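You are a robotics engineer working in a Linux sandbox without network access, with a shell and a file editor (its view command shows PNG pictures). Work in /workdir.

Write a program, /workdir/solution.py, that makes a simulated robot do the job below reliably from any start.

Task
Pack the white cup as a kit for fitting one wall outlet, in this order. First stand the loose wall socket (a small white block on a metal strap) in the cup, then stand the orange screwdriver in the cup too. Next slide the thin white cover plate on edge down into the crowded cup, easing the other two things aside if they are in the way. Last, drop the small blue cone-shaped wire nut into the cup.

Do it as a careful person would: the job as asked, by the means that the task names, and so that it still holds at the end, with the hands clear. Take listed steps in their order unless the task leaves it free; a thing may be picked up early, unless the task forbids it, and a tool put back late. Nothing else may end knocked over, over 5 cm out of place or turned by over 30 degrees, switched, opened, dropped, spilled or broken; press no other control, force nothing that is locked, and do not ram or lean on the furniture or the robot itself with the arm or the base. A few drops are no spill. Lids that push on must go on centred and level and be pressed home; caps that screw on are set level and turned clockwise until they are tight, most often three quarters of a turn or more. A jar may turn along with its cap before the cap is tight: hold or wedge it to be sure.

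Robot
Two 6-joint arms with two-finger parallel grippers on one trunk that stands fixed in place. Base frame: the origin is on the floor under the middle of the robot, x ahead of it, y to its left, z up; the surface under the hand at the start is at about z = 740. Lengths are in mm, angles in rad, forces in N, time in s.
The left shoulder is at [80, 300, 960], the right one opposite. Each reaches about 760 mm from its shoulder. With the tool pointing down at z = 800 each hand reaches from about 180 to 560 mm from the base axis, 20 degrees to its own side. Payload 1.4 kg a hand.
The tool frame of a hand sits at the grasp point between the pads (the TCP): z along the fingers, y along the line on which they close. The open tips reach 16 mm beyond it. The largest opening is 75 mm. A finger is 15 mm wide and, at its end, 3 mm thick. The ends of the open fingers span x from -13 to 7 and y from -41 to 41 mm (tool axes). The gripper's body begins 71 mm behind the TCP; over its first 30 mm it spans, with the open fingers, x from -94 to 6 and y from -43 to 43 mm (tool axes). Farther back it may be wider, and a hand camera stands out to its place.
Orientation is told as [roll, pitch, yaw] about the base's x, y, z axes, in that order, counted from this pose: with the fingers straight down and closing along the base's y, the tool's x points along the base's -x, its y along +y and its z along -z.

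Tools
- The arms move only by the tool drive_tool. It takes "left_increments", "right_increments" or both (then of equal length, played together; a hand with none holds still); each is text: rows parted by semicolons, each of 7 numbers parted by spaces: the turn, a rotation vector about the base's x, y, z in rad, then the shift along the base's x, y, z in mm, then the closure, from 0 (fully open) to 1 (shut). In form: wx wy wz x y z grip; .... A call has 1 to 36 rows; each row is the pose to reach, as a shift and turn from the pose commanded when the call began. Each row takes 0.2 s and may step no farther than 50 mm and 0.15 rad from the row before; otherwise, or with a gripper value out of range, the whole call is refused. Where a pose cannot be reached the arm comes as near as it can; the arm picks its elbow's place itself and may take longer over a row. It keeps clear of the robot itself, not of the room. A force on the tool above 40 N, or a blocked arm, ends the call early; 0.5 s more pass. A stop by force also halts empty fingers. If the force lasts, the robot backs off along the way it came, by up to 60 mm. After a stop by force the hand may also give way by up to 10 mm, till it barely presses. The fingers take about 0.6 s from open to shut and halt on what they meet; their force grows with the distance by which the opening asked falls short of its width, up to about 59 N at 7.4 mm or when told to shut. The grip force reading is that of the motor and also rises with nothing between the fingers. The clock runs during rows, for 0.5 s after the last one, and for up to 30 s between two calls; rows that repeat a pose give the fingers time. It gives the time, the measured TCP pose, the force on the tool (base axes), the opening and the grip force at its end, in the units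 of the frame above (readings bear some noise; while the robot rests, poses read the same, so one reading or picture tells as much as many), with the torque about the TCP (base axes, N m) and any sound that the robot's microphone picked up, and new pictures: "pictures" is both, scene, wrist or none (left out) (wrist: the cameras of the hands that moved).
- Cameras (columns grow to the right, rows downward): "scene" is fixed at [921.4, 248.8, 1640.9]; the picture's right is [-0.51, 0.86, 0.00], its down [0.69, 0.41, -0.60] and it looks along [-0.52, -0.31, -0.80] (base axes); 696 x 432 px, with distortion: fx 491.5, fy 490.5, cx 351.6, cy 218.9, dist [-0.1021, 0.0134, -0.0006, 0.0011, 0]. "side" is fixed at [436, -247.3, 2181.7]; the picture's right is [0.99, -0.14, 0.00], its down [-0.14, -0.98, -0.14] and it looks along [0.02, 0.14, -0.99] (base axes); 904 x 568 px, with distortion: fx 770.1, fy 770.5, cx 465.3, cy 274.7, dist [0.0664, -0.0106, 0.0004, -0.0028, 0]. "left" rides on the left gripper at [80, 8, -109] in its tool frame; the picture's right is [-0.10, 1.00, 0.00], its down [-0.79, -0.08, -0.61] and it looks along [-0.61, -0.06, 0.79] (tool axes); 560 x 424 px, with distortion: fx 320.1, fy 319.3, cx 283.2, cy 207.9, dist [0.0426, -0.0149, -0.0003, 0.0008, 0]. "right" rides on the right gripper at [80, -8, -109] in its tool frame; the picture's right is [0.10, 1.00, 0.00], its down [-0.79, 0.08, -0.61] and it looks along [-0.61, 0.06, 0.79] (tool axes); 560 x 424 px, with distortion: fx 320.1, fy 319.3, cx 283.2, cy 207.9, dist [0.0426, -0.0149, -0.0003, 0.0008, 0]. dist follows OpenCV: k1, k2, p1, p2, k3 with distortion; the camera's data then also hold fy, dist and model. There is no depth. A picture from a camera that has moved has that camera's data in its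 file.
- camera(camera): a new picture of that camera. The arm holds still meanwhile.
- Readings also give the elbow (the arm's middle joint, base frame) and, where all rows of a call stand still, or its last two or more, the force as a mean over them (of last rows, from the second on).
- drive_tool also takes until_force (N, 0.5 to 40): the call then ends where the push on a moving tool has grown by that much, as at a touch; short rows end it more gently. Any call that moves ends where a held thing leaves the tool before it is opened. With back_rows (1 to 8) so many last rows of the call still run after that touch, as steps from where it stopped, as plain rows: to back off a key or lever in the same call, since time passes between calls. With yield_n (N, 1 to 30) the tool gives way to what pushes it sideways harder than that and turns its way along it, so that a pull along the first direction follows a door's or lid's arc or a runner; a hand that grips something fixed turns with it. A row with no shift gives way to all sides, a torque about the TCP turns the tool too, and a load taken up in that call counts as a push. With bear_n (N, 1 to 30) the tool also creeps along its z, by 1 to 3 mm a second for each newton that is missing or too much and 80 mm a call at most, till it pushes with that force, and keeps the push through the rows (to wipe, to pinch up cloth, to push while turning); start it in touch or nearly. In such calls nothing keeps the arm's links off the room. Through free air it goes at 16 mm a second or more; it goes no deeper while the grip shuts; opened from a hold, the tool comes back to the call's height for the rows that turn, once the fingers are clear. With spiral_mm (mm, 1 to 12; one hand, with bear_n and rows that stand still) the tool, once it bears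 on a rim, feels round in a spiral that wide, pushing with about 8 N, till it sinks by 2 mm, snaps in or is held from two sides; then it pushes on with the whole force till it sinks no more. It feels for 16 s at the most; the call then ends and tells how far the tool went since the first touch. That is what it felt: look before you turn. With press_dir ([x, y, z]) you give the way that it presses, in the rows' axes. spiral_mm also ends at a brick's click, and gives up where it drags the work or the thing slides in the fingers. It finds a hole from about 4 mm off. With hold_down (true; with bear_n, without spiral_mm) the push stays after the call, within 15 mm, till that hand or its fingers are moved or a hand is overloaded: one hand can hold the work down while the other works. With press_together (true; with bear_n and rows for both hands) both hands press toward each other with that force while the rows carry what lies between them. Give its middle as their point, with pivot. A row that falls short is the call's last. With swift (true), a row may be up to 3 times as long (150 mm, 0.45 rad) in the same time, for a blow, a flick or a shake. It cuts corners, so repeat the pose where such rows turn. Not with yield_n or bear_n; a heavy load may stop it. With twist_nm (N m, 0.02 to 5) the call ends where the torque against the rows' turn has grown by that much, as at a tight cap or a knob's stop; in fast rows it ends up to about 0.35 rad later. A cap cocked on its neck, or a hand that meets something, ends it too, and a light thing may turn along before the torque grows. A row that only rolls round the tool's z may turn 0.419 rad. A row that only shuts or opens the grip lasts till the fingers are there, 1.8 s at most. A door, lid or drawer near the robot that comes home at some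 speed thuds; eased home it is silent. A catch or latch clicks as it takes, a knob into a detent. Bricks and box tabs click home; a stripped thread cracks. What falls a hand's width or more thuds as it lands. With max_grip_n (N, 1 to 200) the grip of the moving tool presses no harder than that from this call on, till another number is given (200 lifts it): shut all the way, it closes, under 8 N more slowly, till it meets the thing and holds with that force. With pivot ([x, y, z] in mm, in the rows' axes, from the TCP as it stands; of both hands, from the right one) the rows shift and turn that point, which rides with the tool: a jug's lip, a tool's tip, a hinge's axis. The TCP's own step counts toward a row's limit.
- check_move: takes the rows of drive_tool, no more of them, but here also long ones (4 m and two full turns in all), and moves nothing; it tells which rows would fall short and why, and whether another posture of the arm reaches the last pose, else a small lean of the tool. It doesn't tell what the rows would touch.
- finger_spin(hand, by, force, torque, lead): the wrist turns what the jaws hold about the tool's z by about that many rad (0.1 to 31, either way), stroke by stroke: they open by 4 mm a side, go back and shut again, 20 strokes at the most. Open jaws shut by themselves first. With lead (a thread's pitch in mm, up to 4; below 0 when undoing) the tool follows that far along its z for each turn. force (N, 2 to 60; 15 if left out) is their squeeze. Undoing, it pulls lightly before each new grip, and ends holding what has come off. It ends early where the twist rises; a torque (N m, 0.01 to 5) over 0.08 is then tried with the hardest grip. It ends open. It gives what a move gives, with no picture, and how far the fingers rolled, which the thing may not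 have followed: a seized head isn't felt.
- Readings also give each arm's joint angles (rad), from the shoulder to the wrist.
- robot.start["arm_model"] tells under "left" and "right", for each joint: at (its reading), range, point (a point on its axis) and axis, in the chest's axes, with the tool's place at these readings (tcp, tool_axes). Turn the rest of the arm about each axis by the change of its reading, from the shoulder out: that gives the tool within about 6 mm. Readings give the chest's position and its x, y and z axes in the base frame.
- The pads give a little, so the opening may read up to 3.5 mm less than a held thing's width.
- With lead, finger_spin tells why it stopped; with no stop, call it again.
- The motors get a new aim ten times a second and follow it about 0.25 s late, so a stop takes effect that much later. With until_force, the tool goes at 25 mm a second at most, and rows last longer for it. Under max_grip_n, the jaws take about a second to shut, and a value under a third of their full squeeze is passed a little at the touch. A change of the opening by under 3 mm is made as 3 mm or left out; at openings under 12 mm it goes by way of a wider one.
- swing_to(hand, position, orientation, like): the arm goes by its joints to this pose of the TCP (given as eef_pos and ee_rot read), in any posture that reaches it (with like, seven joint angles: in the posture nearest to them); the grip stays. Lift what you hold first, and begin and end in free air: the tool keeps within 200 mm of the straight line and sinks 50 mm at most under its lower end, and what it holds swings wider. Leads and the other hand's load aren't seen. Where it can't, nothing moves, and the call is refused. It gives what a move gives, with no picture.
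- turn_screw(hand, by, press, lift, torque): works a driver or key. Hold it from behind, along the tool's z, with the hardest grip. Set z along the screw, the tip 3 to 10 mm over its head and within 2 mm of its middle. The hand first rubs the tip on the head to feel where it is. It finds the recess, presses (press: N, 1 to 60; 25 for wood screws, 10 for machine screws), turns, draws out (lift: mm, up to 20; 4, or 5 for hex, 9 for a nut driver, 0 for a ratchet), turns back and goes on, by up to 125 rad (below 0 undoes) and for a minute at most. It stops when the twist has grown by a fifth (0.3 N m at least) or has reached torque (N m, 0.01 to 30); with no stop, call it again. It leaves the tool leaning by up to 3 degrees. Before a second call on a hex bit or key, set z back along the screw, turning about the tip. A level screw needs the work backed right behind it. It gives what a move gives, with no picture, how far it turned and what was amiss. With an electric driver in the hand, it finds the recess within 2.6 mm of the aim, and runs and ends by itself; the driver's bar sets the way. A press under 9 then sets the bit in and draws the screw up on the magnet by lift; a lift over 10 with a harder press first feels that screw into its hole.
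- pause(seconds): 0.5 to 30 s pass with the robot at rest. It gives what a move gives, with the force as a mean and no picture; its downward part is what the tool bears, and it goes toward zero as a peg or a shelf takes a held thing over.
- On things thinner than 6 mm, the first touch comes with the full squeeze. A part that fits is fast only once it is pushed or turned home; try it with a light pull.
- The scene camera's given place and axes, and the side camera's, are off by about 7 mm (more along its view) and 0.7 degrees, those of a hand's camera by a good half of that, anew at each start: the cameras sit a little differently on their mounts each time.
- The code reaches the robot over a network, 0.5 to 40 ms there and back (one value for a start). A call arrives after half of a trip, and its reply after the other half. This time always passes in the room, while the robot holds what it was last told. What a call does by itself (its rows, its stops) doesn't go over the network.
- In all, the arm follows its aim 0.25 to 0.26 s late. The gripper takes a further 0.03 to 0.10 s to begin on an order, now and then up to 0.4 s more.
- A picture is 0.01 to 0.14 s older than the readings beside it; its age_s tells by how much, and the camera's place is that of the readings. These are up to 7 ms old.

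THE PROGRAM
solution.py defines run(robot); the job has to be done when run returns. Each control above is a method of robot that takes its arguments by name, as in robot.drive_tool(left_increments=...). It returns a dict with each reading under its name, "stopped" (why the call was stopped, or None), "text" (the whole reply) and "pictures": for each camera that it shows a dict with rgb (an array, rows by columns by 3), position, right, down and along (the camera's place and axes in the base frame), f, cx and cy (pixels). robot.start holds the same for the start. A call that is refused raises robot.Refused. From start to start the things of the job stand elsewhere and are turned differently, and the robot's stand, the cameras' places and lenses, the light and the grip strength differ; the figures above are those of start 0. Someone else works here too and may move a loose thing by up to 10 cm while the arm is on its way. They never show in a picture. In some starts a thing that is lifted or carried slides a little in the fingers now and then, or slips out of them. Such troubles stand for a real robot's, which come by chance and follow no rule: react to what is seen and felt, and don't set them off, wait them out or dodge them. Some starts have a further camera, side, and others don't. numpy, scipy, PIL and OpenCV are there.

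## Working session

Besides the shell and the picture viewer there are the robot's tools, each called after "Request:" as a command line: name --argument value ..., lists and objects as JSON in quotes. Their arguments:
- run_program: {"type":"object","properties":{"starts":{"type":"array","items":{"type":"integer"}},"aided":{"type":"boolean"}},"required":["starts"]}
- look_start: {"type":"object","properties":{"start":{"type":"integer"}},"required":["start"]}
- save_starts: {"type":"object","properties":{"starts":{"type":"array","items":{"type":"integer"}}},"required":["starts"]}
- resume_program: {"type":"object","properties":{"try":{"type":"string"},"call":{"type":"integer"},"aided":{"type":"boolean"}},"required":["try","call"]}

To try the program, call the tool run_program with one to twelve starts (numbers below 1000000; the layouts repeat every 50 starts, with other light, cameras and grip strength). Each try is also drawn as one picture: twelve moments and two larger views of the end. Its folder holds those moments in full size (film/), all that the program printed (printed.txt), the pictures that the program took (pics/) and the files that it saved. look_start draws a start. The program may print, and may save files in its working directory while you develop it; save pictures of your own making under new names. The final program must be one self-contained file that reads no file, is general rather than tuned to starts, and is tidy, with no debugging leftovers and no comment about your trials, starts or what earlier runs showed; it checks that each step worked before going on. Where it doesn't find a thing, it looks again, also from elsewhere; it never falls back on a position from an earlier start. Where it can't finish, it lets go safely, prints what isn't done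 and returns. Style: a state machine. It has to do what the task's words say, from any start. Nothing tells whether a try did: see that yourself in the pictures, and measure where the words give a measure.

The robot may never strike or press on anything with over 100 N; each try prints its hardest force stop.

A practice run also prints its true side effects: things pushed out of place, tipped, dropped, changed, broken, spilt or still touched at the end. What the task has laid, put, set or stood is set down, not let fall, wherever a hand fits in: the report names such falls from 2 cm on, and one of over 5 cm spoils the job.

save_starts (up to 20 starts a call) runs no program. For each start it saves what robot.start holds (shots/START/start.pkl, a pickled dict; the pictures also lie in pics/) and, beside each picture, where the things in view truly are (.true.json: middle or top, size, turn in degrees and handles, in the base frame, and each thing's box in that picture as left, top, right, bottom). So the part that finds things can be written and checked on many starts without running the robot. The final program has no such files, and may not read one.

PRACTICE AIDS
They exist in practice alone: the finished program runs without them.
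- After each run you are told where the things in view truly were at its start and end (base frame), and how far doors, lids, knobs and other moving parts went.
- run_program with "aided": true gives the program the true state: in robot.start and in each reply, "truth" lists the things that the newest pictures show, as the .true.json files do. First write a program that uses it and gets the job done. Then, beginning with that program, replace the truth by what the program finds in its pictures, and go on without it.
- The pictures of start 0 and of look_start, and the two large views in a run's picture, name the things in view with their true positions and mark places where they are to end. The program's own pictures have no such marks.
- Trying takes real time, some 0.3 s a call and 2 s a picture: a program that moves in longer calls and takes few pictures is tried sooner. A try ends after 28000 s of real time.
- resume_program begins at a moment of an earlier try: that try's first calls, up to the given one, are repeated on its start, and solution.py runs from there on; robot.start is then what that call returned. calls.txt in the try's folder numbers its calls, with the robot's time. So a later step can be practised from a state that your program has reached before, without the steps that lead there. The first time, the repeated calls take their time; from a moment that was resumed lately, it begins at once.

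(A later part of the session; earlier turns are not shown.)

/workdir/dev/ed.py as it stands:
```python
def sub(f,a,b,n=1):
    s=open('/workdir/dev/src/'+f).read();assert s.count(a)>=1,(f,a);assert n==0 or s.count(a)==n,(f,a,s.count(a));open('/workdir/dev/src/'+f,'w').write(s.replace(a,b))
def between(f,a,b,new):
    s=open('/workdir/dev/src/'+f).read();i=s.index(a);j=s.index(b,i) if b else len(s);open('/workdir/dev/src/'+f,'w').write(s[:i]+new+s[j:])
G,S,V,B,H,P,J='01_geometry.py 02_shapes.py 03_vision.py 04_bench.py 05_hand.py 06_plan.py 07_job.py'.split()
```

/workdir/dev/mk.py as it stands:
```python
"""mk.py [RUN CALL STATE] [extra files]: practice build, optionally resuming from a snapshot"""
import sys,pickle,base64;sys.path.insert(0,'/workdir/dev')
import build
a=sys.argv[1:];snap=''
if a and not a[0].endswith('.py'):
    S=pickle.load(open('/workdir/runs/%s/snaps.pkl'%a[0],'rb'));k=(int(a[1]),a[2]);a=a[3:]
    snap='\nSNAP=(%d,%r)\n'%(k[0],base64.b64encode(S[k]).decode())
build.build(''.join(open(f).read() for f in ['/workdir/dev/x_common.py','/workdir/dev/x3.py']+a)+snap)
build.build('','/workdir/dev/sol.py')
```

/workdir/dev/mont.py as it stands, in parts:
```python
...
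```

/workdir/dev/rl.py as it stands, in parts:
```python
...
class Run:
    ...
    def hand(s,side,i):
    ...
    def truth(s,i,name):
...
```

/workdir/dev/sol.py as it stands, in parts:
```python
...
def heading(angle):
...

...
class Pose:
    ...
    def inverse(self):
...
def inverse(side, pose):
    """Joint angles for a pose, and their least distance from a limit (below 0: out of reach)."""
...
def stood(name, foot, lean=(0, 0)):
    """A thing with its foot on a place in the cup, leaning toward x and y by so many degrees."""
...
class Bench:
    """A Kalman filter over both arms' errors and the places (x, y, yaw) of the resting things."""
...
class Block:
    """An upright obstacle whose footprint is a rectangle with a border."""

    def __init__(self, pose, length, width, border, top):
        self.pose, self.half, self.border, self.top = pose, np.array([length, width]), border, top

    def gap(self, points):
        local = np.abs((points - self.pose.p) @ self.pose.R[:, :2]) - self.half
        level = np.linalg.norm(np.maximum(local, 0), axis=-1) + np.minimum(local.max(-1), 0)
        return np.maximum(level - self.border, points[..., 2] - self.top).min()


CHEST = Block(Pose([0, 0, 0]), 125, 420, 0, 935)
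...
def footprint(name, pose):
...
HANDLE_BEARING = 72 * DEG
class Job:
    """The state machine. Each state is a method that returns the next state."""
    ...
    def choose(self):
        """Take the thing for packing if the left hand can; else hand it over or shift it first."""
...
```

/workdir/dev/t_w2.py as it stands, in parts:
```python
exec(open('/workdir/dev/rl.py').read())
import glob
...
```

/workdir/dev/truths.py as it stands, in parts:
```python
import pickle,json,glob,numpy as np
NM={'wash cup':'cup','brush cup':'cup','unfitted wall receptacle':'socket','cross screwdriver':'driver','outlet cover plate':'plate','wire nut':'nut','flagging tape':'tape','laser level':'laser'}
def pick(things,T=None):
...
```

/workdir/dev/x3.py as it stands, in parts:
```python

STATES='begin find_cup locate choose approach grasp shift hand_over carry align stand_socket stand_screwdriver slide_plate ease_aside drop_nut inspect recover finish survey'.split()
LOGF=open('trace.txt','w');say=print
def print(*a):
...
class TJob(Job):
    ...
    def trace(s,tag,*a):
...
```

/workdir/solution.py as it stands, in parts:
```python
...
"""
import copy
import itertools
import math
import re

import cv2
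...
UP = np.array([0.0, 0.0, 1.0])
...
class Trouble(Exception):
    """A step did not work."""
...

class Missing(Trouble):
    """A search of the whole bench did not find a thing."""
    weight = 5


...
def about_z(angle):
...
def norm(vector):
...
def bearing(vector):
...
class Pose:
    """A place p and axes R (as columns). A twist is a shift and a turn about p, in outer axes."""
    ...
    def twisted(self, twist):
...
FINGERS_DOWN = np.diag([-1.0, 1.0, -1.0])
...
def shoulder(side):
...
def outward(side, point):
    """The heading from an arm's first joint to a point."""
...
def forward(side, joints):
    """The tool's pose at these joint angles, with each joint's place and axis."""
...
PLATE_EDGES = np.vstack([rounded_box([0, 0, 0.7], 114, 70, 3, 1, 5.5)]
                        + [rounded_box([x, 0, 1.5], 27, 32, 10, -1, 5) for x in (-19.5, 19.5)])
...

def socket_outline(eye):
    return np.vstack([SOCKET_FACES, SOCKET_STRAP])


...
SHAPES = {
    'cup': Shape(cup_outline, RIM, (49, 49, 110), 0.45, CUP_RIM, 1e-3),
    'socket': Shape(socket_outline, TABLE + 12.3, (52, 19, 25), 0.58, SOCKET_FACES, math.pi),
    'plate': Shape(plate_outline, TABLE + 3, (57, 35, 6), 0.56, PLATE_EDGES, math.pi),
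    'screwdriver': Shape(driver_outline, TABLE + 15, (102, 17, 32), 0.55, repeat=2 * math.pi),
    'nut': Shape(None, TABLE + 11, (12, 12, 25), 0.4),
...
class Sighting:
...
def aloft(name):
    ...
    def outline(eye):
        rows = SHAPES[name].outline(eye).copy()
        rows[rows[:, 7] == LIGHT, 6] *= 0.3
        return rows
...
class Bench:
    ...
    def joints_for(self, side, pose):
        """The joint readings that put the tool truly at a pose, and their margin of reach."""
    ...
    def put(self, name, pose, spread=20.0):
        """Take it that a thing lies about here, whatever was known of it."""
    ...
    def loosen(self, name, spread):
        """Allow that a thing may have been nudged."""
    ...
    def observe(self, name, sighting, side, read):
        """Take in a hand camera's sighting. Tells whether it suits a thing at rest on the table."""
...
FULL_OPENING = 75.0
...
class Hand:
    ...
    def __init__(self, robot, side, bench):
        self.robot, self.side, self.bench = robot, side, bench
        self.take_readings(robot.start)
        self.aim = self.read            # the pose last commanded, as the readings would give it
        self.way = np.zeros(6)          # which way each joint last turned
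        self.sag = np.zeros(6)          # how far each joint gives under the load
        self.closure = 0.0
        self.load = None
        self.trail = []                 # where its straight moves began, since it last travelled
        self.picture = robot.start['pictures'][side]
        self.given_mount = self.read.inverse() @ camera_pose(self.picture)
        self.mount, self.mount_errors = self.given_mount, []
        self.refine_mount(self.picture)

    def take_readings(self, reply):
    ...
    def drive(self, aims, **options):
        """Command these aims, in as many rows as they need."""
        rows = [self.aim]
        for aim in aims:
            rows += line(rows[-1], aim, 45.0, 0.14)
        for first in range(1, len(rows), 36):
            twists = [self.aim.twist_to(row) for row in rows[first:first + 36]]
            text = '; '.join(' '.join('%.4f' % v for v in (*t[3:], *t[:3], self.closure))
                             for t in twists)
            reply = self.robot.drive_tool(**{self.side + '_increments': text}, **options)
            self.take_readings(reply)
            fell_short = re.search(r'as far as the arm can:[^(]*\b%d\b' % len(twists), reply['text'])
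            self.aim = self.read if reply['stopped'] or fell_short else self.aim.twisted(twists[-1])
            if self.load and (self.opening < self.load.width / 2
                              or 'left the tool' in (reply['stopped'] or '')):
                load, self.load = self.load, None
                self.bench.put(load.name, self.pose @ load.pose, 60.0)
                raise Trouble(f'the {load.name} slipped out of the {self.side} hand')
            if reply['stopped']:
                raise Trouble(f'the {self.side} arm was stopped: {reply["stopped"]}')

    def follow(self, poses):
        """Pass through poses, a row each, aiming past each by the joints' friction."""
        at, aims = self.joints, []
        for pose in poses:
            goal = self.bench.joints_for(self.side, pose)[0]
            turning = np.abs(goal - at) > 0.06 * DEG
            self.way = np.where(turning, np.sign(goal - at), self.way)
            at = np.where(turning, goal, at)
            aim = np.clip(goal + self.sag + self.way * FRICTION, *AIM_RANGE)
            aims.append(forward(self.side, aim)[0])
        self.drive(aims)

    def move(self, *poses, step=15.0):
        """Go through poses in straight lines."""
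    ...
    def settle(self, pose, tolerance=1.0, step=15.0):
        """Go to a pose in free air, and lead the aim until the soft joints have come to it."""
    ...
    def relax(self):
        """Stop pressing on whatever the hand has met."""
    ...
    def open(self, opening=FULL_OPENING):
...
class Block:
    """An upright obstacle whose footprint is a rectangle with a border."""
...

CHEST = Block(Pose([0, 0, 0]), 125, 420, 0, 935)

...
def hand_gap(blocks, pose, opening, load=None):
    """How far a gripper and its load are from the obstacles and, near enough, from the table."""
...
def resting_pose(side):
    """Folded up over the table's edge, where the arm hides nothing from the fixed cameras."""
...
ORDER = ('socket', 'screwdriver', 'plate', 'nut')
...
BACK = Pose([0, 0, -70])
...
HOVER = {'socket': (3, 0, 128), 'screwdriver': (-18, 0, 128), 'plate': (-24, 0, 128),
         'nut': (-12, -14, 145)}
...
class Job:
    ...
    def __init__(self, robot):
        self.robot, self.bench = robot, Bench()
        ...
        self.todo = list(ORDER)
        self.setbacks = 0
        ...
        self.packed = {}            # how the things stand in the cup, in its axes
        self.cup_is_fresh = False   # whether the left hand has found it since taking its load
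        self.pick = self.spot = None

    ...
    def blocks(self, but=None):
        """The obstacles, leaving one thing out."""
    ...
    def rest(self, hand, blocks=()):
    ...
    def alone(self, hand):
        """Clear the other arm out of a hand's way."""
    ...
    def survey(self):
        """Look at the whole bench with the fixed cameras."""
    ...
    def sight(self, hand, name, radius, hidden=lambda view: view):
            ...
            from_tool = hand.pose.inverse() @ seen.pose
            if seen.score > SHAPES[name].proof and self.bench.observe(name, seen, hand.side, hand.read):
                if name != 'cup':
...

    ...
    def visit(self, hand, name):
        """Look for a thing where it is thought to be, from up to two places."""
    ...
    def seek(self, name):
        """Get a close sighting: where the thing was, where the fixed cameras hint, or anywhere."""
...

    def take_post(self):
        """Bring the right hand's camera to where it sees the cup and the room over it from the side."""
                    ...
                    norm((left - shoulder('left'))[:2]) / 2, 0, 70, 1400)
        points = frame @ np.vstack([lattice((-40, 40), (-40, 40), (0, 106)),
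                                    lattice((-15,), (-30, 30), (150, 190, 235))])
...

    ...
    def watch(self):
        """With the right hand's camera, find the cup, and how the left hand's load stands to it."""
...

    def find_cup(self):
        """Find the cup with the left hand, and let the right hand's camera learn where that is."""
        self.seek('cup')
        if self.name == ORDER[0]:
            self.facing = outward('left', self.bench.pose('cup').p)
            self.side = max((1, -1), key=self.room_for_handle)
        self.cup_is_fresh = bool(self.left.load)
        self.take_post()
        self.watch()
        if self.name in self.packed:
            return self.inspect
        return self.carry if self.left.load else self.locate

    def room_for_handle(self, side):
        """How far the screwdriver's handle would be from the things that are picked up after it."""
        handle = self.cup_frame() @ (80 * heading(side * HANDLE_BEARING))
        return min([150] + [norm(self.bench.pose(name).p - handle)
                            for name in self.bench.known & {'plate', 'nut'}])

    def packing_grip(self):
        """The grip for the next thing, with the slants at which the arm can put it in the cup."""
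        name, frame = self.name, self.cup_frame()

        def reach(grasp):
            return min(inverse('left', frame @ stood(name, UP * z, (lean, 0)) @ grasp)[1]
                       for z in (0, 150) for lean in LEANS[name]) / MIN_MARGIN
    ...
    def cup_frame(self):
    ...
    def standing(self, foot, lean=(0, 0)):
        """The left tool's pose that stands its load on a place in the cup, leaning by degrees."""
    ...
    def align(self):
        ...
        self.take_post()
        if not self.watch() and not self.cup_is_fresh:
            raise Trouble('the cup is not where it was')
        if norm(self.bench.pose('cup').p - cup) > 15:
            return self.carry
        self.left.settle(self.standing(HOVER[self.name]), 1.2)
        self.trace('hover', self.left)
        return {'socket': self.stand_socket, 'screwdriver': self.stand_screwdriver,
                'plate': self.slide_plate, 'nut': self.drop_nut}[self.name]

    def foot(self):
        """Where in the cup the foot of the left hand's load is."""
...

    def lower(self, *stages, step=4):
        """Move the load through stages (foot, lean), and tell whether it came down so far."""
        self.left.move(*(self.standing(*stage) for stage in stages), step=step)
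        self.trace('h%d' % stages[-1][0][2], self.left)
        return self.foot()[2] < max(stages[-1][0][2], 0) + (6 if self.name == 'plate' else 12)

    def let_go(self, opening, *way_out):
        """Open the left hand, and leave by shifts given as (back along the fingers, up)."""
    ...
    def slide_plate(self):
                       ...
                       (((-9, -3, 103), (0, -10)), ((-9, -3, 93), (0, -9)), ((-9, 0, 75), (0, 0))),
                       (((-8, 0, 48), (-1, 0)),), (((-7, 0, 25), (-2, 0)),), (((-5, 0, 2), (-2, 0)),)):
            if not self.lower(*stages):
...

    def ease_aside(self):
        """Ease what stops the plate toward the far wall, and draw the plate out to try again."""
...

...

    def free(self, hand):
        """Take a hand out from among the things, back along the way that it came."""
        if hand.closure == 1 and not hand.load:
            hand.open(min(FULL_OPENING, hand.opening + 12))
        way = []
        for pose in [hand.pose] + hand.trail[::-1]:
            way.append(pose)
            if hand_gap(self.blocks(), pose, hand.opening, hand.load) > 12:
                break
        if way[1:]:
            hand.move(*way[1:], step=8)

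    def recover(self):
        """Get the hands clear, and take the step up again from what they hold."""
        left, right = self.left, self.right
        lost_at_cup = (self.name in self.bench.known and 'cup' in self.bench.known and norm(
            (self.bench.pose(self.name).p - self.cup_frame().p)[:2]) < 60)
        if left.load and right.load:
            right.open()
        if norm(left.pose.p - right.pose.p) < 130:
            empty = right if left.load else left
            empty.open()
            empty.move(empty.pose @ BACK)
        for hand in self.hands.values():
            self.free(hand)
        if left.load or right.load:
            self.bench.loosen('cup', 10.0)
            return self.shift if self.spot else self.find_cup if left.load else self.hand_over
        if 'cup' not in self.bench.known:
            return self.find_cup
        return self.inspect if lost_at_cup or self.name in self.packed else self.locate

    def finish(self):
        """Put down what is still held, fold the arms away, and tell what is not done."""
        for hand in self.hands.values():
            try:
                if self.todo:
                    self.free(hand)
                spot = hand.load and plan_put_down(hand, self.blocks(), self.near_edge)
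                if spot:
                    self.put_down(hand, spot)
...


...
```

```bash
cd /workdir; cp -r dev/src dev/src_023; cat > /tmp/e1.py <<'E'
exec(open('/workdir/dev/ed.py').read())
sub(G,'''class Missing(Trouble):''','''class Unreachable(Trouble):
    """An arm could not take a pose."""


class Missing(Trouble):''')
sub(G,'import re\n','')
# plate silhouette
sub(S,'''def socket_outline(eye):''','''def plate_silhouette(eye):
    """The plate's edges seen aslant: the back edge of a wall that faces the eye, else its front."""
    rows = PLATE_EDGES.copy()
    walls = np.cross(rows[:, 3:6], UP) * rows[:, 6:7]
    facing = ((eye - rows[:, :3]) * walls).sum(1) * eye[2] > 0
    rows[:, 2] = np.where(facing, -3.0, 2.4)
    return rows


def socket_outline(eye):''')
sub(S,"(49, 49, 110), 0.45","(49, 49, 122), 0.45")
sub(V,'''        rows = SHAPES[name].outline(eye).copy()
''','''        rows = plate_silhouette(eye) if name == 'plate' else SHAPES[name].outline(eye)
''')
sub(P,"Block(Pose([0, 0, 0]), 125, 420, 0, 935)","Block(Pose([0, 0, 0]), 168, 420, 0, 935)")
# hand
sub(H,'''        self.way = np.zeros(6)          # which''','''        self.astray = False             # whether that is only a guess, after a call was cut short
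        self.way = np.zeros(6)          # which''')
between(H,"            fell_short = re.search","            if self.load and (self.opening",'''            fell_short = 'out of reach' in reply['text']
            self.aim = self.aim.twisted(twists[-1])
            if fell_short or reply['stopped']:
                self.aim, self.astray = self.read, True
''')
sub(H,'''                raise Trouble(f'the {self.side} arm was stopped: {reply["stopped"]}')
''','''                raise Trouble(f'the {self.side} arm was stopped: {reply["stopped"]}')
            if fell_short:
                raise Unreachable(f'the {self.side} arm fell short of a pose')

    def swing(self, pose):
        """Go by the joints to a pose in free air, whatever was commanded before."""
        joints = self.bench.joints_for(self.side, pose)[0]
        aim = forward(self.side, joints)[0]
        axes = aim.R @ FINGERS_DOWN
        angles = [math.atan2(axes[2, 1], axes[2, 2]), -math.asin(axes[2, 0]), bearing(axes[:, 0])]
        reply = self.robot.swing_to(hand=self.side, position=aim.p.tolist(), orientation=angles,
                                    like=np.insert(joints, 2, 0).tolist())
        self.take_readings(reply)
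        self.aim, self.astray = (self.read, True) if reply['stopped'] else (aim, False)
''')
# job
sub(J,'''            if seen.score > SHAPES[name].proof and self.bench.observe(name, seen, hand.side, hand.read):''',
'''            proof = SHAPES[name].proof - 0.1 * (norm(seen.pose.p - expected.p) < 15)
            if seen.score > proof and self.bench.observe(name, seen, hand.side, hand.read):''')
sub(J,"        self.cup_is_fresh = False   # whether the left hand has found it since taking its load\n",
      "        self.cup_is_fresh = False   # whether it was found anew since the load was taken\n")
between(J,"    def find_cup(self):","    def room_for_handle",'''    def find_cup(self):
        """Find the cup with the left hand, and let the right hand's camera learn where that is."""
        self.seek('cup')
        if self.name == ORDER[0]:
            self.facing = outward('left', self.bench.pose('cup').p)
            self.side = max((1, -1), key=self.room_for_handle)
        self.take_post()
        self.watch()
        return self.inspect if self.name in self.packed else self.locate

    def follow_cup(self):
        """Find the cup again without the left hand's camera, which its load blinds."""
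        before = self.bench.pose('cup').p
        self.survey()
        for hint in self.hints['cup'][:2]:
            unmoved = norm(hint.p - before) < 30
            self.bench.put('cup', Pose(before) if unmoved else hint, 4.0 if unmoved else 20.0)
            self.take_post()
            if self.watch() or unmoved:
                self.cup_is_fresh = True
                return self.carry
        self.bench.put('cup', Pose(before))
        raise Missing('the cup was not found')

''')
between(J,"        if not self.watch() and not self.cup_is_fresh:","        self.trace('hover'",'''        if not self.watch() and not self.cup_is_fresh:
            return self.follow_cup
        if norm(self.bench.pose('cup').p - cup) > 15:
            return self.carry
        self.rest(self.right, [self.left_arm()])
        self.left.settle(self.standing(HOVER[self.name]), 1.2)
''')
between(J,"    def take_post(self):","        points = frame @ np.vstack",'''    def left_arm(self):
        """The room that the left arm takes up."""
        tool = self.left.pose.p
        return Block(Pose((tool + shoulder('left')) / 2, about_z(outward('left', tool))),
                     norm((tool - shoulder('left'))[:2]) / 2, 0, 70, 1400)

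    def take_post(self):
        """Bring the right hand's camera to where it sees the cup and the room over it from the side."""
        frame, arm = self.cup_frame(), self.left_arm()
''')
sub(J,'''        self.watch()
        self.alone(hand)
        if not self.visit(hand, 'cup'):''','''        if not self.visit(self.alone(hand), 'cup'):''')
sub(J,'''    def lower(self, *stages, step=4):
        """Move the load through stages (foot, lean), and tell whether it came down so far."""
        self.left.move(*(self.standing(*stage) for stage in stages), step=step)
        self.trace('h%d' % stages[-1][0][2], self.left)
        return self.foot()[2] < max(stages[-1][0][2], 0) + (6 if self.name == 'plate' else 12)
''','''    def lower(self, *stages, step=4, slack=12):
        """Move the load through stages (foot, lean), and tell whether it came down so far."""
        self.left.move(*(self.standing(*stage) for stage in stages), step=step)
        self.trace('h%d' % stages[-1][0][2], self.left)
        return self.foot()[2] < max(stages[-1][0][2], 0) + slack
''')
between(J,"                       (((-8, 0, 48), (-1, 0)),)","    def ease_aside",'''                       (((-8, 0, 48), (-1, 0)),), (((-6, 0, 25), (-2, 0)),)):
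            if not self.lower(*stages, slack=7):
                return self.ease_aside
        return self.seat_plate

    def seat_plate(self):
        """Feel for the floor, which the plate reaches only near the middle of the cup."""
        for x in (-4, 0, -7):
            if self.lower(((x, 0, 14), (-2, 0)), ((x, 0, -2), (-2, 0)), step=3, slack=4):
                break
        if self.foot()[2] > 12:
            return self.ease_aside
        self.left.relax()
        return self.let_go(FULL_OPENING, (20, 4), (70, 25))

''')
between(J,"    def free(self, hand):","    def finish(self):",'''    def free(self, hand):
        """Take a hand out from among the things: with a load the way that it came, else backward."""
        if hand.closure == 1 and not hand.load:
            hand.open(min(FULL_OPENING, hand.opening + 12))
        way, backward = [], [hand.pose @ Pose([0, 0, -back]) + UP * back / 4 for back in (30, 60, 90)]
        for pose in [hand.pose] + (hand.trail[::-1] if hand.load else backward):
            way.append(pose)
            if hand_gap(self.blocks(), pose, hand.opening, hand.load) > 12:
                break
        if way[1:]:
            hand.move(*way[1:], step=8)

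    def fold(self, hand):
        """Bring an arm to rest, and put its aim right if that has gone astray."""
        self.free(hand)
        with contextlib.suppress(Unreachable):
            self.rest(hand)
        if hand.astray:
            hand.swing(resting_pose(hand.side))

    def recover(self):
        """Get the hands clear, and take the step up again from what they hold."""
        left, right = self.left, self.right
        lost_at_cup = (self.name in self.bench.known and 'cup' in self.bench.known and norm(
            (self.bench.pose(self.name).p - self.cup_frame().p)[:2]) < 60)
        if left.load and right.load:
            right.open()
        if norm(left.pose.p - right.pose.p) < 130:
            empty = right if left.load else left
            empty.open()
            empty.move(empty.pose @ BACK)
        self.fold(right)
        self.fold(left)
        if left.load or right.load:
            self.bench.loosen('cup', 10.0)
            return self.shift if self.spot else self.carry if left.load else self.hand_over
        if 'cup' not in self.bench.known:
            return self.find_cup
        return self.inspect if lost_at_cup or self.name in self.packed else self.locate

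''')
sub(G,'import copy\n','import contextlib\nimport copy\n')
E
python3 /tmp/e1.py; sed -i "s/^STATES='begin /STATES='begin follow_cup seat_plate /" dev/x3.py; sed -i '1a import re' dev/x_common.py; head -4 dev/x_common.py; python3 dev/mk.py; python3 -c "import ast;ast.parse(open('solution.py').read())"; cat dev/t_plan.py | head -60
```

```text
import re

# ===== practice only =====
from ov import *
from truths import truth
import time
N={'cup':'cup','socket':'socket','plate':'plate','screwdriver':'driver','nut':'nut'}
print(inverse('left',resting_pose('left')),hand_gap([CHEST],resting_pose('left'),75))
for s in map(int,sys.argv[1:]) if len(sys.argv)>1 else range(40):
    T=truth(s);P={n:Pose([*T[k][0][:2],SHAPES[n].height],about_z(T[k][1]+(math.pi/2 if n in('plate','socket') else 0))) for n,k in N.items()}
    clutter=[CHEST,Block(Pose(T['tape'][0]),0,0,52,772)]+([Block(Pose(T['laser'][0]),0,0,70,850)] if 'laser' in T else [])
    edge=min(footprint(n,p)[:,0].min() for n,p in P.items());out='%2d'%s
    for n in('socket','screwdriver','plate','nut'):
        pose=P.pop(n);bl=clutter+[thing_block(m,p) for m,p in P.items()]
        k=picks(['right' if n=='screwdriver' else 'left'],PACKING_GRIPS[n],pose,bl);w=k[0].worth if k else 0
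        out+=' | %s %.2f'%(n[:3],w)
        if w<.5 and n in SHIFTING_GRIPS:
            t=time.time();b,h,e=plan_shift(n,pose,bl,edge);out+=' shift %.2f'%b+(' %s %d,%d %.0fs'%(h.side[0],*e.p[:2],time.time()-t) if h else '')
    print(out)
```

```bash
cd /workdir; cat dev/truths.py; cat > dev/t_plan.py <<'E'
exec(open('/workdir/dev/rl.py').read())
from truths import truth
import time
N={'cup':'cup','socket':'socket','plate':'plate','screwdriver':'driver','nut':'nut'}
print(inverse('left',resting_pose('left')),hand_gap([CHEST],resting_pose('left'),75))
for s in map(int,sys.argv[1:]) if len(sys.argv)>1 else range(40):
    T=truth(s);P={n:Pose([*T[k][0][:2],SHAPES[n].height],about_z(T[k][1]+(math.pi/2 if n in('plate','socket') else 0))) for n,k in N.items()}
    j=Job.__new__(Job);j.bench=b=Bench();j.packed={};j.todo=list(ORDER)
    for n,p in P.items(): b.put(n,p)
    b.clutter['tape']=Pose(T['tape'][0])
    if 'laser' in T: b.clutter['laser level']=Pose(T['laser'][0],about_z(T['laser'][1]))
    j.near_edge=min(footprint(n,p)[:,0].min() for n,p in P.items() if n!='cup');j.facing=outward('left',P['cup'].p);j.side=max((1,-1),key=j.room_for_handle)
    out='%2d cup %d,%d side %+d'%(s,*P['cup'].p[:2],j.side);W=[0];j.trace=lambda t,w:W.__setitem__(0,w)
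    for n in ORDER:
        try: j.choose();out+=' | %s %.2f %s%s'%(n[:3],W[0],j.pick.side[0],' ->%d,%d'%tuple(j.spot.p[:2]) if j.spot else '')
        except Trouble as e: out+=' | %s NONE'%n
        b.known.discard(n);j.todo.pop(0)
        if n=='screwdriver': w=heading(j.side*HANDLE_BEARING);j.packed[n]=stood(n,-30*w,27.5*w)
    print(out,flush=True)
E
time python3 dev/t_plan.py
```

```text
import pickle,json,glob,numpy as np
NM={'wash cup':'cup','brush cup':'cup','unfitted wall receptacle':'socket','cross screwdriver':'driver','outlet cover plate':'plate','wire nut':'nut','flagging tape':'tape','laser level':'laser'}
def pick(things,T=None):
    T={} if T is None else T
    for t in things:
        if t['name']=='wire nut' and t['centre'][2]>753.5 and t['centre'][2]<757 and t['centre'][0]>590 and t['centre'][1]>240: continue
        if t['name'] in NM: T[NM[t['name']]]=(np.array(t.get('centre',t.get('top'))),np.radians(t['yaw']))
    return T
def truth(s):
    T={}
    for f in glob.glob(f'/workdir/shots/{s}/pics/*.true.json'): pick(json.load(open(f))['things'],T)
    return T
(array([-0.3, -0.3,  2. ,  1. ,  1.6,  0. ]), np.float64(0.5244873959156215)) 98.86124068627686
 0 cup 685,-1 side +1 | soc 1.00 l ->527,250 | scr 1.26 r | pla 0.98 r ->477,-20 | nut 1.40 l
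 1 cup 617,90 side +1 | soc 0.96 l ->501,370 | scr 1.27 r | pla 1.00 l ->401,100 | nut 1.40 l
 2 cup 612,130 side +1 | soc 0.99 l ->460,310 | scr 1.29 r | pla 0.99 l ->385,70 | nut 1.40 l
 3 cup 559,162 side +1 | soc 0.97 l ->473,310 | scr 1.29 r | pla 0.99 l ->398,160 | nut 1.40 l
 4 cup 448,171 side -1 | soc 0.49 l ->416,370 | scr 1.28 r | pla 1.27 l | nut 1.40 l
 5 cup 580,70 side +1 | soc 0.98 l ->469,190 | scr 1.27 r | pla 0.98 r ->369,40 | nut 1.40 l
 6 cup 536,234 side +1 | soc 0.98 l ->479,430 | scr 1.28 r | pla 0.99 l ->379,190 | nut 1.40 l
 7 cup 645,90 side +1 | soc 1.37 l | scr 1.19 r | pla 1.37 l | nut 1.39 l
 8 cup 591,68 side -1 | soc 1.28 l | scr 1.27 r | pla 1.36 l | nut 1.40 l
 9 cup 608,188 side -1 | soc 1.39 l | scr 1.28 r | pla 1.39 l | nut 1.40 l
10 cup 578,115 side -1 | soc 1.26 l | scr 1.28 r | pla 0.99 l ->394,40 | nut 1.40 l
11 cup 653,136 side +1 | soc 1.38 l | scr 1.27 r | pla 0.99 l ->369,70 | nut 1.38 l
12 cup 635,239 side +1 | soc 1.36 l | scr 1.28 r | pla 1.34 l | nut 1.40 l
13 cup 476,349 side +1 | soc 1.38 l | scr 1.27 r | pla 0.98 l ->338,220 | nut 1.22 l
14 cup 653,162 side +1 | soc 0.99 l ->402,340 | scr 1.27 r | pla 1.37 l | nut 1.40 l
15 cup 601,232 side +1 | soc 1.11 l | scr 1.26 r | pla 1.37 l | nut 1.40 l
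16 cup 602,354 side -1 | soc 0.99 l ->427,430 | scr 1.27 r | pla 1.03 l | nut 1.39 l
17 cup 485,-8 side -1 | soc 0.99 l ->421,220 | scr 1.27 r | pla 0.99 l ->321,100 | nut 1.39 l
18 cup 538,46 side +1 | soc 0.99 l ->431,370 | scr 1.28 r | pla 0.98 r ->381,40 | nut 1.40 l
19 cup 670,54 side +1 | soc 1.37 l | scr 1.28 r | pla 0.97 r ->441,-20 | nut 1.40 l
20 cup 625,133 side +1 | soc 0.96 l ->368,430 | scr 1.27 r | pla 0.97 l ->443,250 | nut 1.40 l
21 cup 578,-8 side +1 | soc 1.38 l | scr 1.28 r | pla 1.38 l | nut 1.38 l
22 cup 530,104 side -1 | soc 0.93 l ->354,250 | scr 1.29 r | pla 1.37 l | nut 1.14 l
23 cup 534,83 side +1 | soc 1.39 l | scr 1.28 r | pla 1.39 l | nut 1.40 l
24 cup 647,60 side +1 | soc 0.97 l ->547,220 | scr 1.27 r | pla 0.99 l ->447,40 | nut 1.40 l
25 cup 528,103 side +1 | soc 1.39 l | scr 1.28 r | pla 0.93 r ->356,70 | nut 1.38 l
26 cup 674,-34 side +1 | soc 0.99 l ->453,310 | scr 1.29 r | pla 0.97 r ->428,-20 | nut 1.40 l
27 cup 625,-124 side +1 | soc 0.99 l ->328,70 | scr 1.29 r | pla 0.97 l ->353,-20 | nut 1.40 l
28 cup 541,165 side +1 | soc 0.99 l ->410,370 | scr 1.28 r | pla 1.38 l | nut 1.38 l
29 cup 567,57 side -1 | soc 0.95 l ->399,340 | scr 1.28 r | pla 0.99 l ->374,40 | nut 1.40 l
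30 cup 602,161 side +1 | soc 1.37 l | scr 1.28 r | pla 1.39 l | nut 1.40 l
31 cup 569,266 side +1 | soc 1.24 l | scr 1.28 r | pla 0.99 l ->366,190 | nut 1.40 l
32 cup 609,-64 side +1 | soc 0.95 l ->449,190 | scr 1.28 r | pla 0.99 r ->399,10 | nut 1.40 l
33 cup 672,43 side +1 | soc 1.16 l | scr 1.18 r | pla 0.97 l ->498,10 | nut 1.40 l
34 cup 537,219 side +1 | soc 0.95 l ->462,430 | scr 1.27 r | pla 1.36 l | nut 1.40 l
35 cup 491,100 side +1 | soc 1.27 l | scr 1.27 r | pla 0.53 l ->440,250 | nut 1.39 l
36 cup 482,147 side +1 | soc 0.98 l ->458,430 | scr 1.29 r | pla 0.95 l ->333,100 | nut 1.40 l
37 cup 509,117 side +1 | soc 0.87 l ->416,220 | scr 1.26 r | pla 0.98 r ->366,10 | nut 1.40 l
38 cup 562,122 side +1 | soc 1.00 l ->417,220 | scr 1.27 r | pla 0.94 l ->342,160 | nut 1.40 l
39 cup 550,84 side +1 | soc 1.38 l | scr 1.27 r | pla 0.97 r ->334,-20 | nut 1.40 l
real	0m30.263s
user	0m29.902s
sys	0m0.077s
```

```bash
cd /workdir; cat > /tmp/e1.py <<'E'
exec(open('/workdir/dev/ed.py').read())
sub(P,'''    """An upright obstacle whose footprint is a rectangle with a border."""

    def __init__(self, pose, length, width, border, top):
        self.pose, self.half, self.border, self.top = pose, np.array([length, width]), border, top
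''','''    """An upright obstacle whose footprint is a rectangle with a border."""

    def __init__(self, pose, length, width, border, top, sureness=1):
        self.pose, self.half, self.border, self.top = pose, np.array([length, width]), border, top
        self.sureness = sureness    # a gap to something whose place is well known counts for more
''')
sub(P,"return np.maximum(level - self.border, points[..., 2] - self.top).min()","return np.maximum(level - self.border, points[..., 2] - self.top).min() * self.sureness")
sub(P,"168, 420, 0, 935)","168, 420, 0, 935, sureness=3)")
E
python3 /tmp/e1.py; python3 dev/mk.py; python3 dev/t_plan.py 4 22 35 37 25 13 38
```

```text
(array([-0.3, -0.3,  2. ,  1. ,  1.6,  0. ]), np.float64(0.5244873959156215)) 212.5407475752287
 4 cup 448,171 side -1 | soc 0.49 l ->416,370 | scr 1.28 r | pla 1.27 l | nut 1.40 l
22 cup 530,104 side -1 | soc 0.93 l ->354,250 | scr 1.29 r | pla 1.37 l | nut 1.14 l
35 cup 491,100 side +1 | soc 1.27 l | scr 1.27 r | pla 0.53 l ->440,250 | nut 1.39 l
37 cup 509,117 side +1 | soc 0.87 l ->416,220 | scr 1.26 r | pla 0.98 r ->341,10 | nut 1.40 l
25 cup 528,103 side +1 | soc 1.39 l | scr 1.28 r | pla 0.93 r ->356,70 | nut 1.38 l
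13 cup 476,349 side +1 | soc 1.38 l | scr 1.27 r | pla 0.98 l ->338,220 | nut 1.22 l
38 cup 562,122 side +1 | soc 1.00 l ->417,220 | scr 1.27 r | pla 0.94 l ->342,160 | nut 1.40 l
```

Request:
run_program --starts '[22,4,7,0]' --aided true

```text
start 22: the program ran to its end; ended at 308 s after 164 calls; force stops 0; side effects: none; picture: runs/025_start22/film.png
truly, at the start (base frame, mm): unfitted wall receptacle middle [363.0, 234.0, 752.0], turned -97.0 degrees; wash cup top [530.0, 104.0, 744.0], turned -5.0 degrees; cross screwdriver middle [399.0, -299.0, 755.0], turned 137.0 degrees; outlet cover plate middle [420.0, 133.0, 743.0], turned -2.0 degrees; wire nut middle [545.0, 185.0, 752.0], turned -107.0 degrees; laser level switch middle [574.0, -389.0, 841.0], turned to -0.0 degrees (shut 0.0, open 44.0); laser level middle [580.0, -400.0, 787.0], turned -75.0 degrees; flagging tape middle [460.0, -94.0, 755.0], turned -90.0 degrees; brush cup middle [530.0, 104.0, 795.0], turned -5.0 degrees; wire nut middle [654.0, 374.0, 755.0], turned -97.0 degrees; stud finder middle [420.0, -580.0, 756.0], turned 70.0 degrees; wire nut middle [682.0, 342.0, 755.0], turned -87.0 degrees; stud finder switch middle [405.0, -620.0, 778.0], turned to -0.0 degrees (shut 0.0, open 44.0); wire nut middle [654.0, 469.0, 755.0], turned -180.0 degrees; wire nut middle [710.0, 311.0, 755.0], turned -171.0 degrees; wire nut middle [682.0, 438.0, 755.0], turned -175.0 degrees
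truly, at the end (base frame, mm): unfitted wall receptacle middle [549.0, 97.0, 795.0], turned -119.0 degrees; wash cup top [532.0, 105.0, 744.0], turned -11.0 degrees; cross screwdriver middle [534.0, 88.0, 833.0], turned 65.0 degrees; outlet cover plate middle [520.0, 110.0, 801.0], turned -112.0 degrees; wire nut middle [547.0, 132.0, 772.0], turned 135.0 degrees; laser level switch middle [574.0, -389.0, 841.0], turned to -0.0 degrees (shut 0.0, open 44.0); pendulum lock middle [539.0, -390.0, 787.0], turned to -0.0 degrees (shut 0.0, open 44.0); stud finder middle [420.0, -580.0, 756.0], turned 70.0 degrees; laser level middle [580.0, -400.0, 787.0], turned -75.0 degrees; stud finder switch middle [405.0, -620.0, 778.0], turned to -0.0 degrees (shut 0.0, open 44.0); flagging tape middle [460.0, -94.0, 755.0], turned -90.0 degrees; brush cup middle [532.0, 105.0, 795.0], turned -11.0 degrees; electrical box middle [580.0, -580.0, 775.0], turned -40.0 degrees; wire nut middle [654.0, 374.0, 755.0], turned -97.0 degrees; wire nut middle [654.0, 469.0, 755.0], turned -180.0 degrees
truly, parts that move: laser level switch turns from 0 (shut) to 44 (open) degrees: -0 at the start, -0 to -0 on the way, -0 at the end; stud finder switch turns from 0 (shut) to 44 (open) degrees: -0 at the start, -0 to -0 on the way, -0 at the end; pendulum lock turns from 0 (shut) to 44 (open) degrees: -0 at the start, -0 to -0 on the way, -0 at the end; voltage pen switch turns from 0 (shut) to 44 (open) degrees: -0 at the start, -0 to -0 on the way, -0 at the end; print button slides from 0 (shut) to 3 (open) mm: -0 at the start, -0 to -0 on the way, -0 at the end; label dial turns from 0 (shut) to 120 (open) degrees: 0 at the start, 0 to 0 on the way, 0 at the end
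The cup is packed.

start 4: the program ran to its end; ended at 859 s after 424 calls; force stops 0; side effects: wash cup was pushed out of place; picture: runs/025_start4/film.png
truly, at the start (base frame, mm): unfitted wall receptacle middle [424.0, 350.0, 752.0], turned -94.0 degrees; wash cup top [448.0, 171.0, 744.0], turned -66.0 degrees; cross screwdriver middle [348.0, -294.0, 755.0], turned 24.0 degrees; outlet cover plate middle [289.0, 11.0, 743.0], turned 172.0 degrees; wire nut middle [398.0, 301.0, 752.0], turned 50.0 degrees; brush cup middle [448.0, 171.0, 795.0], turned -66.0 degrees; laser level switch middle [524.0, -439.0, 841.0], turned to -0.0 degrees (shut 0.0, open 44.0); pendulum lock middle [489.0, -440.0, 787.0], turned to -0.0 degrees (shut 0.0, open 44.0); laser level middle [530.0, -450.0, 787.0], turned -75.0 degrees; wire nut middle [604.0, 324.0, 755.0], turned -97.0 degrees; wire nut middle [632.0, 292.0, 755.0], turned -87.0 degrees; wire nut middle [604.0, 419.0, 755.0], turned -180.0 degrees; flagging tape middle [410.0, -58.0, 755.0], turned -90.0 degrees; wire nut middle [632.0, 388.0, 755.0], turned -175.0 degrees; wire nut middle [632.0, 419.0, 755.0], turned -88.0 degrees; wire nut middle [660.0, 261.0, 755.0], turned -171.0 degrees
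truly, at the end (base frame, mm): unfitted wall receptacle middle [527.0, 143.0, 796.0], turned -102.0 degrees; wash cup top [505.0, 148.0, 744.0], turned -62.0 degrees; cross screwdriver middle [513.0, 130.0, 833.0], turned 74.0 degrees; outlet cover plate middle [500.0, 150.0, 801.0], turned 74.0 degrees; laser level switch middle [524.0, -439.0, 841.0], turned to -0.0 degrees (shut 0.0, open 44.0); pendulum lock middle [489.0, -440.0, 787.0], turned to -0.0 degrees (shut 0.0, open 44.0); laser level middle [530.0, -450.0, 787.0], turned -75.0 degrees; brush cup middle [505.0, 148.0, 795.0], turned -62.0 degrees; stud finder middle [370.0, -630.0, 756.0], turned 70.0 degrees; stud finder switch middle [355.0, -670.0, 778.0], turned to -0.0 degrees (shut 0.0, open 44.0); wire nut middle [605.0, 325.0, 755.0], turned -98.0 degrees; wire nut middle [605.0, 419.0, 755.0], turned 179.0 degrees; flagging tape middle [410.0, -58.0, 755.0], turned -90.0 degrees; nine-volt battery middle [600.0, 500.0, 748.0], turned -77.0 degrees; wire nut middle [633.0, 388.0, 755.0], turned -175.0 degrees; wire nut middle [633.0, 419.0, 755.0], turned -88.0 degrees
truly, parts that move: laser level switch turns from 0 (shut) to 44 (open) degrees: -0 at the start, -0 to -0 on the way, -0 at the end; pendulum lock turns from 0 (shut) to 44 (open) degrees: -0 at the start, -0 to -0 on the way, -0 at the end; stud finder switch turns from 0 (shut) to 44 (open) degrees: -0 at the start, -0 to -0 on the way, -0 at the end; voltage pen switch turns from 0 (shut) to 44 (open) degrees: -0 at the start, -0 to -0 on the way, -0 at the end; battery cover turns from 0 (shut) to 110 (open) degrees: -0 at the start, -0 to -0 on the way, -0 at the end
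   STOP 123 stopped in row 5 (left hand): the held thing left the tool; the commanded pose is now the measured one
Setback: the plate slipped out of the left hand
Setback: something was in the way of the plate
Setback: something was in the way of the plate
Setback: something was in the way of the plate
Setback: something was in the way of the plate
Setback: something was in the way of the plate
Setback: something was in the way of the plate
Setback: something was in the way of the plate
Setback: something was in the way of the plate
   STOP 389 stopped in row 7 (left hand): the held thing left the tool; the commanded pose is now the measured one
Setback: the nut slipped out of the left hand
The cup is packed.

start 7: the program ran to its end; ended at 301 s after 172 calls; force stops 0; side effects: none; picture: runs/025_start7/film.png
truly, at the start (base frame, mm): unfitted wall receptacle middle [435.0, 319.0, 752.0], turned 30.0 degrees; wash cup top [645.0, 90.0, 744.0], turned -157.0 degrees; cross screwdriver middle [481.0, -330.0, 755.0], turned 91.0 degrees; outlet cover plate middle [482.0, 47.0, 743.0], turned -14.0 degrees; wire nut middle [322.0, 178.0, 752.0], turned -52.0 degrees; pendulum lock middle [539.0, -390.0, 787.0], turned to -0.0 degrees (shut 0.0, open 44.0); laser level switch middle [574.0, -389.0, 841.0], turned to -0.0 degrees (shut 0.0, open 44.0); flagging tape middle [490.0, -140.0, 755.0], turned -90.0 degrees; laser level middle [580.0, -400.0, 787.0], turned -75.0 degrees; wire nut middle [654.0, 374.0, 755.0], turned -97.0 degrees; stud finder middle [420.0, -580.0, 756.0], turned 70.0 degrees; wire nut middle [682.0, 342.0, 755.0], turned -87.0 degrees; stud finder switch middle [405.0, -620.0, 778.0], turned to -0.0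 degrees (shut 0.0, open 44.0); wire nut middle [654.0, 469.0, 755.0], turned -180.0 degrees; brush cup middle [645.0, 90.0, 795.0], turned -157.0 degrees; wire nut middle [710.0, 311.0, 755.0], turned -171.0 degrees
truly, at the end (base frame, mm): unfitted wall receptacle middle [669.0, 78.0, 795.0], turned -110.0 degrees; wash cup top [648.0, 85.0, 744.0], turned -152.0 degrees; cross screwdriver middle [664.0, 96.0, 833.0], turned -113.0 degrees; outlet cover plate middle [636.0, 89.0, 801.0], turned -110.0 degrees; laser level switch middle [574.0, -389.0, 841.0], turned to -0.0 degrees (shut 0.0, open 44.0); pendulum lock middle [539.0, -390.0, 787.0], turned to -0.0 degrees (shut 0.0, open 44.0); stud finder middle [420.0, -580.0, 756.0], turned 70.0 degrees; laser level middle [580.0, -400.0, 787.0], turned -75.0 degrees; stud finder switch middle [405.0, -620.0, 778.0], turned to -0.0 degrees (shut 0.0, open 44.0); flagging tape middle [490.0, -140.0, 755.0], turned -90.0 degrees; electrical box middle [580.0, -580.0, 775.0], turned -40.0 degrees; wire nut middle [654.0, 374.0, 755.0], turned -97.0 degrees; wire nut middle [654.0, 469.0, 755.0], turned -180.0 degrees
truly, parts that move: pendulum lock turns from 0 (shut) to 44 (open) degrees: -0 at the start, -0 to -0 on the way, -0 at the end; laser level switch turns from 0 (shut) to 44 (open) degrees: -0 at the start, -0 to -0 on the way, -0 at the end; stud finder switch turns from 0 (shut) to 44 (open) degrees: -0 at the start, -0 to -0 on the way, -0 at the end; voltage pen switch turns from 0 (shut) to 44 (open) degrees: -0 at the start, -0 to -0 on the way, -0 at the end; print button slides from 0 (shut) to 3 (open) mm: -0 at the start, -0 to -0 on the way, -0 at the end; label dial turns from 0 (shut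) to 120 (open) degrees: 0 at the start, 0 to 0 on the way, 0 at the end
The cup is packed.

start 0: the program ran to its end; ended at 875 s after 441 calls; force stops 0; side effects: none; picture: runs/025_start0/film.png
truly, at the start (base frame, mm): unfitted wall receptacle middle [534.0, 245.0, 752.0], turned 89.0 degrees; wash cup top [685.0, -1.0, 744.0], turned -170.0 degrees; cross screwdriver middle [498.0, -368.0, 755.0], turned 60.0 degrees; outlet cover plate middle [466.0, -64.0, 743.0], turned -87.0 degrees; wire nut middle [539.0, 88.0, 752.0], turned -148.0 degrees; flagging tape middle [510.0, -208.0, 755.0], turned -90.0 degrees; pendulum lock middle [589.0, -390.0, 787.0], turned to -0.0 degrees (shut 0.0, open 44.0); laser level switch middle [624.0, -389.0, 841.0], turned to -0.0 degrees (shut 0.0, open 44.0); laser level middle [630.0, -400.0, 787.0], turned -75.0 degrees; stud finder middle [470.0, -580.0, 756.0], turned 70.0 degrees; wire nut middle [704.0, 374.0, 755.0], turned -97.0 degrees; stud finder switch middle [455.0, -620.0, 778.0], turned to -0.0 degrees (shut 0.0, open 44.0); wire nut middle [732.0, 342.0, 755.0], turned -87.0 degrees; wire nut middle [704.0, 469.0, 755.0], turned -180.0 degrees; wire nut middle [732.0, 438.0, 755.0], turned -175.0 degrees; electrical box middle [630.0, -580.0, 775.0], turned -40.0 degrees
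truly, at the end (base frame, mm): unfitted wall receptacle middle [660.0, -31.0, 783.0], turned -162.0 degrees; wash cup top [654.0, -27.0, 744.0], turned 159.0 degrees; cross screwdriver middle [672.0, -18.0, 834.0], turned -174.0 degrees; outlet cover plate middle [479.0, 5.0, 743.0], turned -30.0 degrees; wire nut middle [539.0, 88.0, 752.0], turned -148.0 degrees; flagging tape middle [510.0, -208.0, 755.0], turned -90.0 degrees; pendulum lock middle [589.0, -390.0, 787.0], turned to -0.0 degrees (shut 0.0, open 44.0); laser level switch middle [624.0, -389.0, 841.0], turned to -0.0 degrees (shut 0.0, open 44.0); stud finder middle [470.0, -580.0, 756.0], turned 70.0 degrees; stud finder switch middle [455.0, -620.0, 778.0], turned to -0.0 degrees (shut 0.0, open 44.0); laser level middle [630.0, -400.0, 787.0], turned -75.0 degrees
truly, parts that move: pendulum lock turns from 0 (shut) to 44 (open) degrees: -0 at the start, -0 to -0 on the way, -0 at the end; laser level switch turns from 0 (shut) to 44 (open) degrees: -0 at the start, -0 to -0 on the way, -0 at the end; stud finder switch turns from 0 (shut) to 44 (open) degrees: -0 at the start, -0 to -0 on the way, -0 at the end; voltage pen switch turns from 0 (shut) to 44 (open) degrees: -0 at the start, -0 to -0 on the way, -0 at the end; print button slides from 0 (shut) to 3 (open) mm: -0 at the start, -0 to -0 on the way, -0 at the end; label dial turns from 0 (shut) to 120 (open) degrees: 0 at the start, 0 to 0 on the way, 0 at the end; label printer switch turns from 0 (shut) to 44 (open) degrees: 0 at the start, 0 to 0 on the way, 0 at the end
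Setback: something was in the way of the plate
Setback: something was in the way of the plate
Setback: something was in the way of the plate
Setback: something was in the way of the plate
Setback: something was in the way of the plate
Setback: something was in the way of the plate
Setback: something was in the way of the plate
Setback: something was in the way of the plate
Setback: something was in the way of the plate
Setback: something was in the way of the plate
Setback: something was in the way of the plate
Setback: something was in the way of the plate
Setback: something was in the way of the plate
Setback: something was in the way of the plate
Setback: something was in the way of the plate
Not in the cup: plate, nut
```

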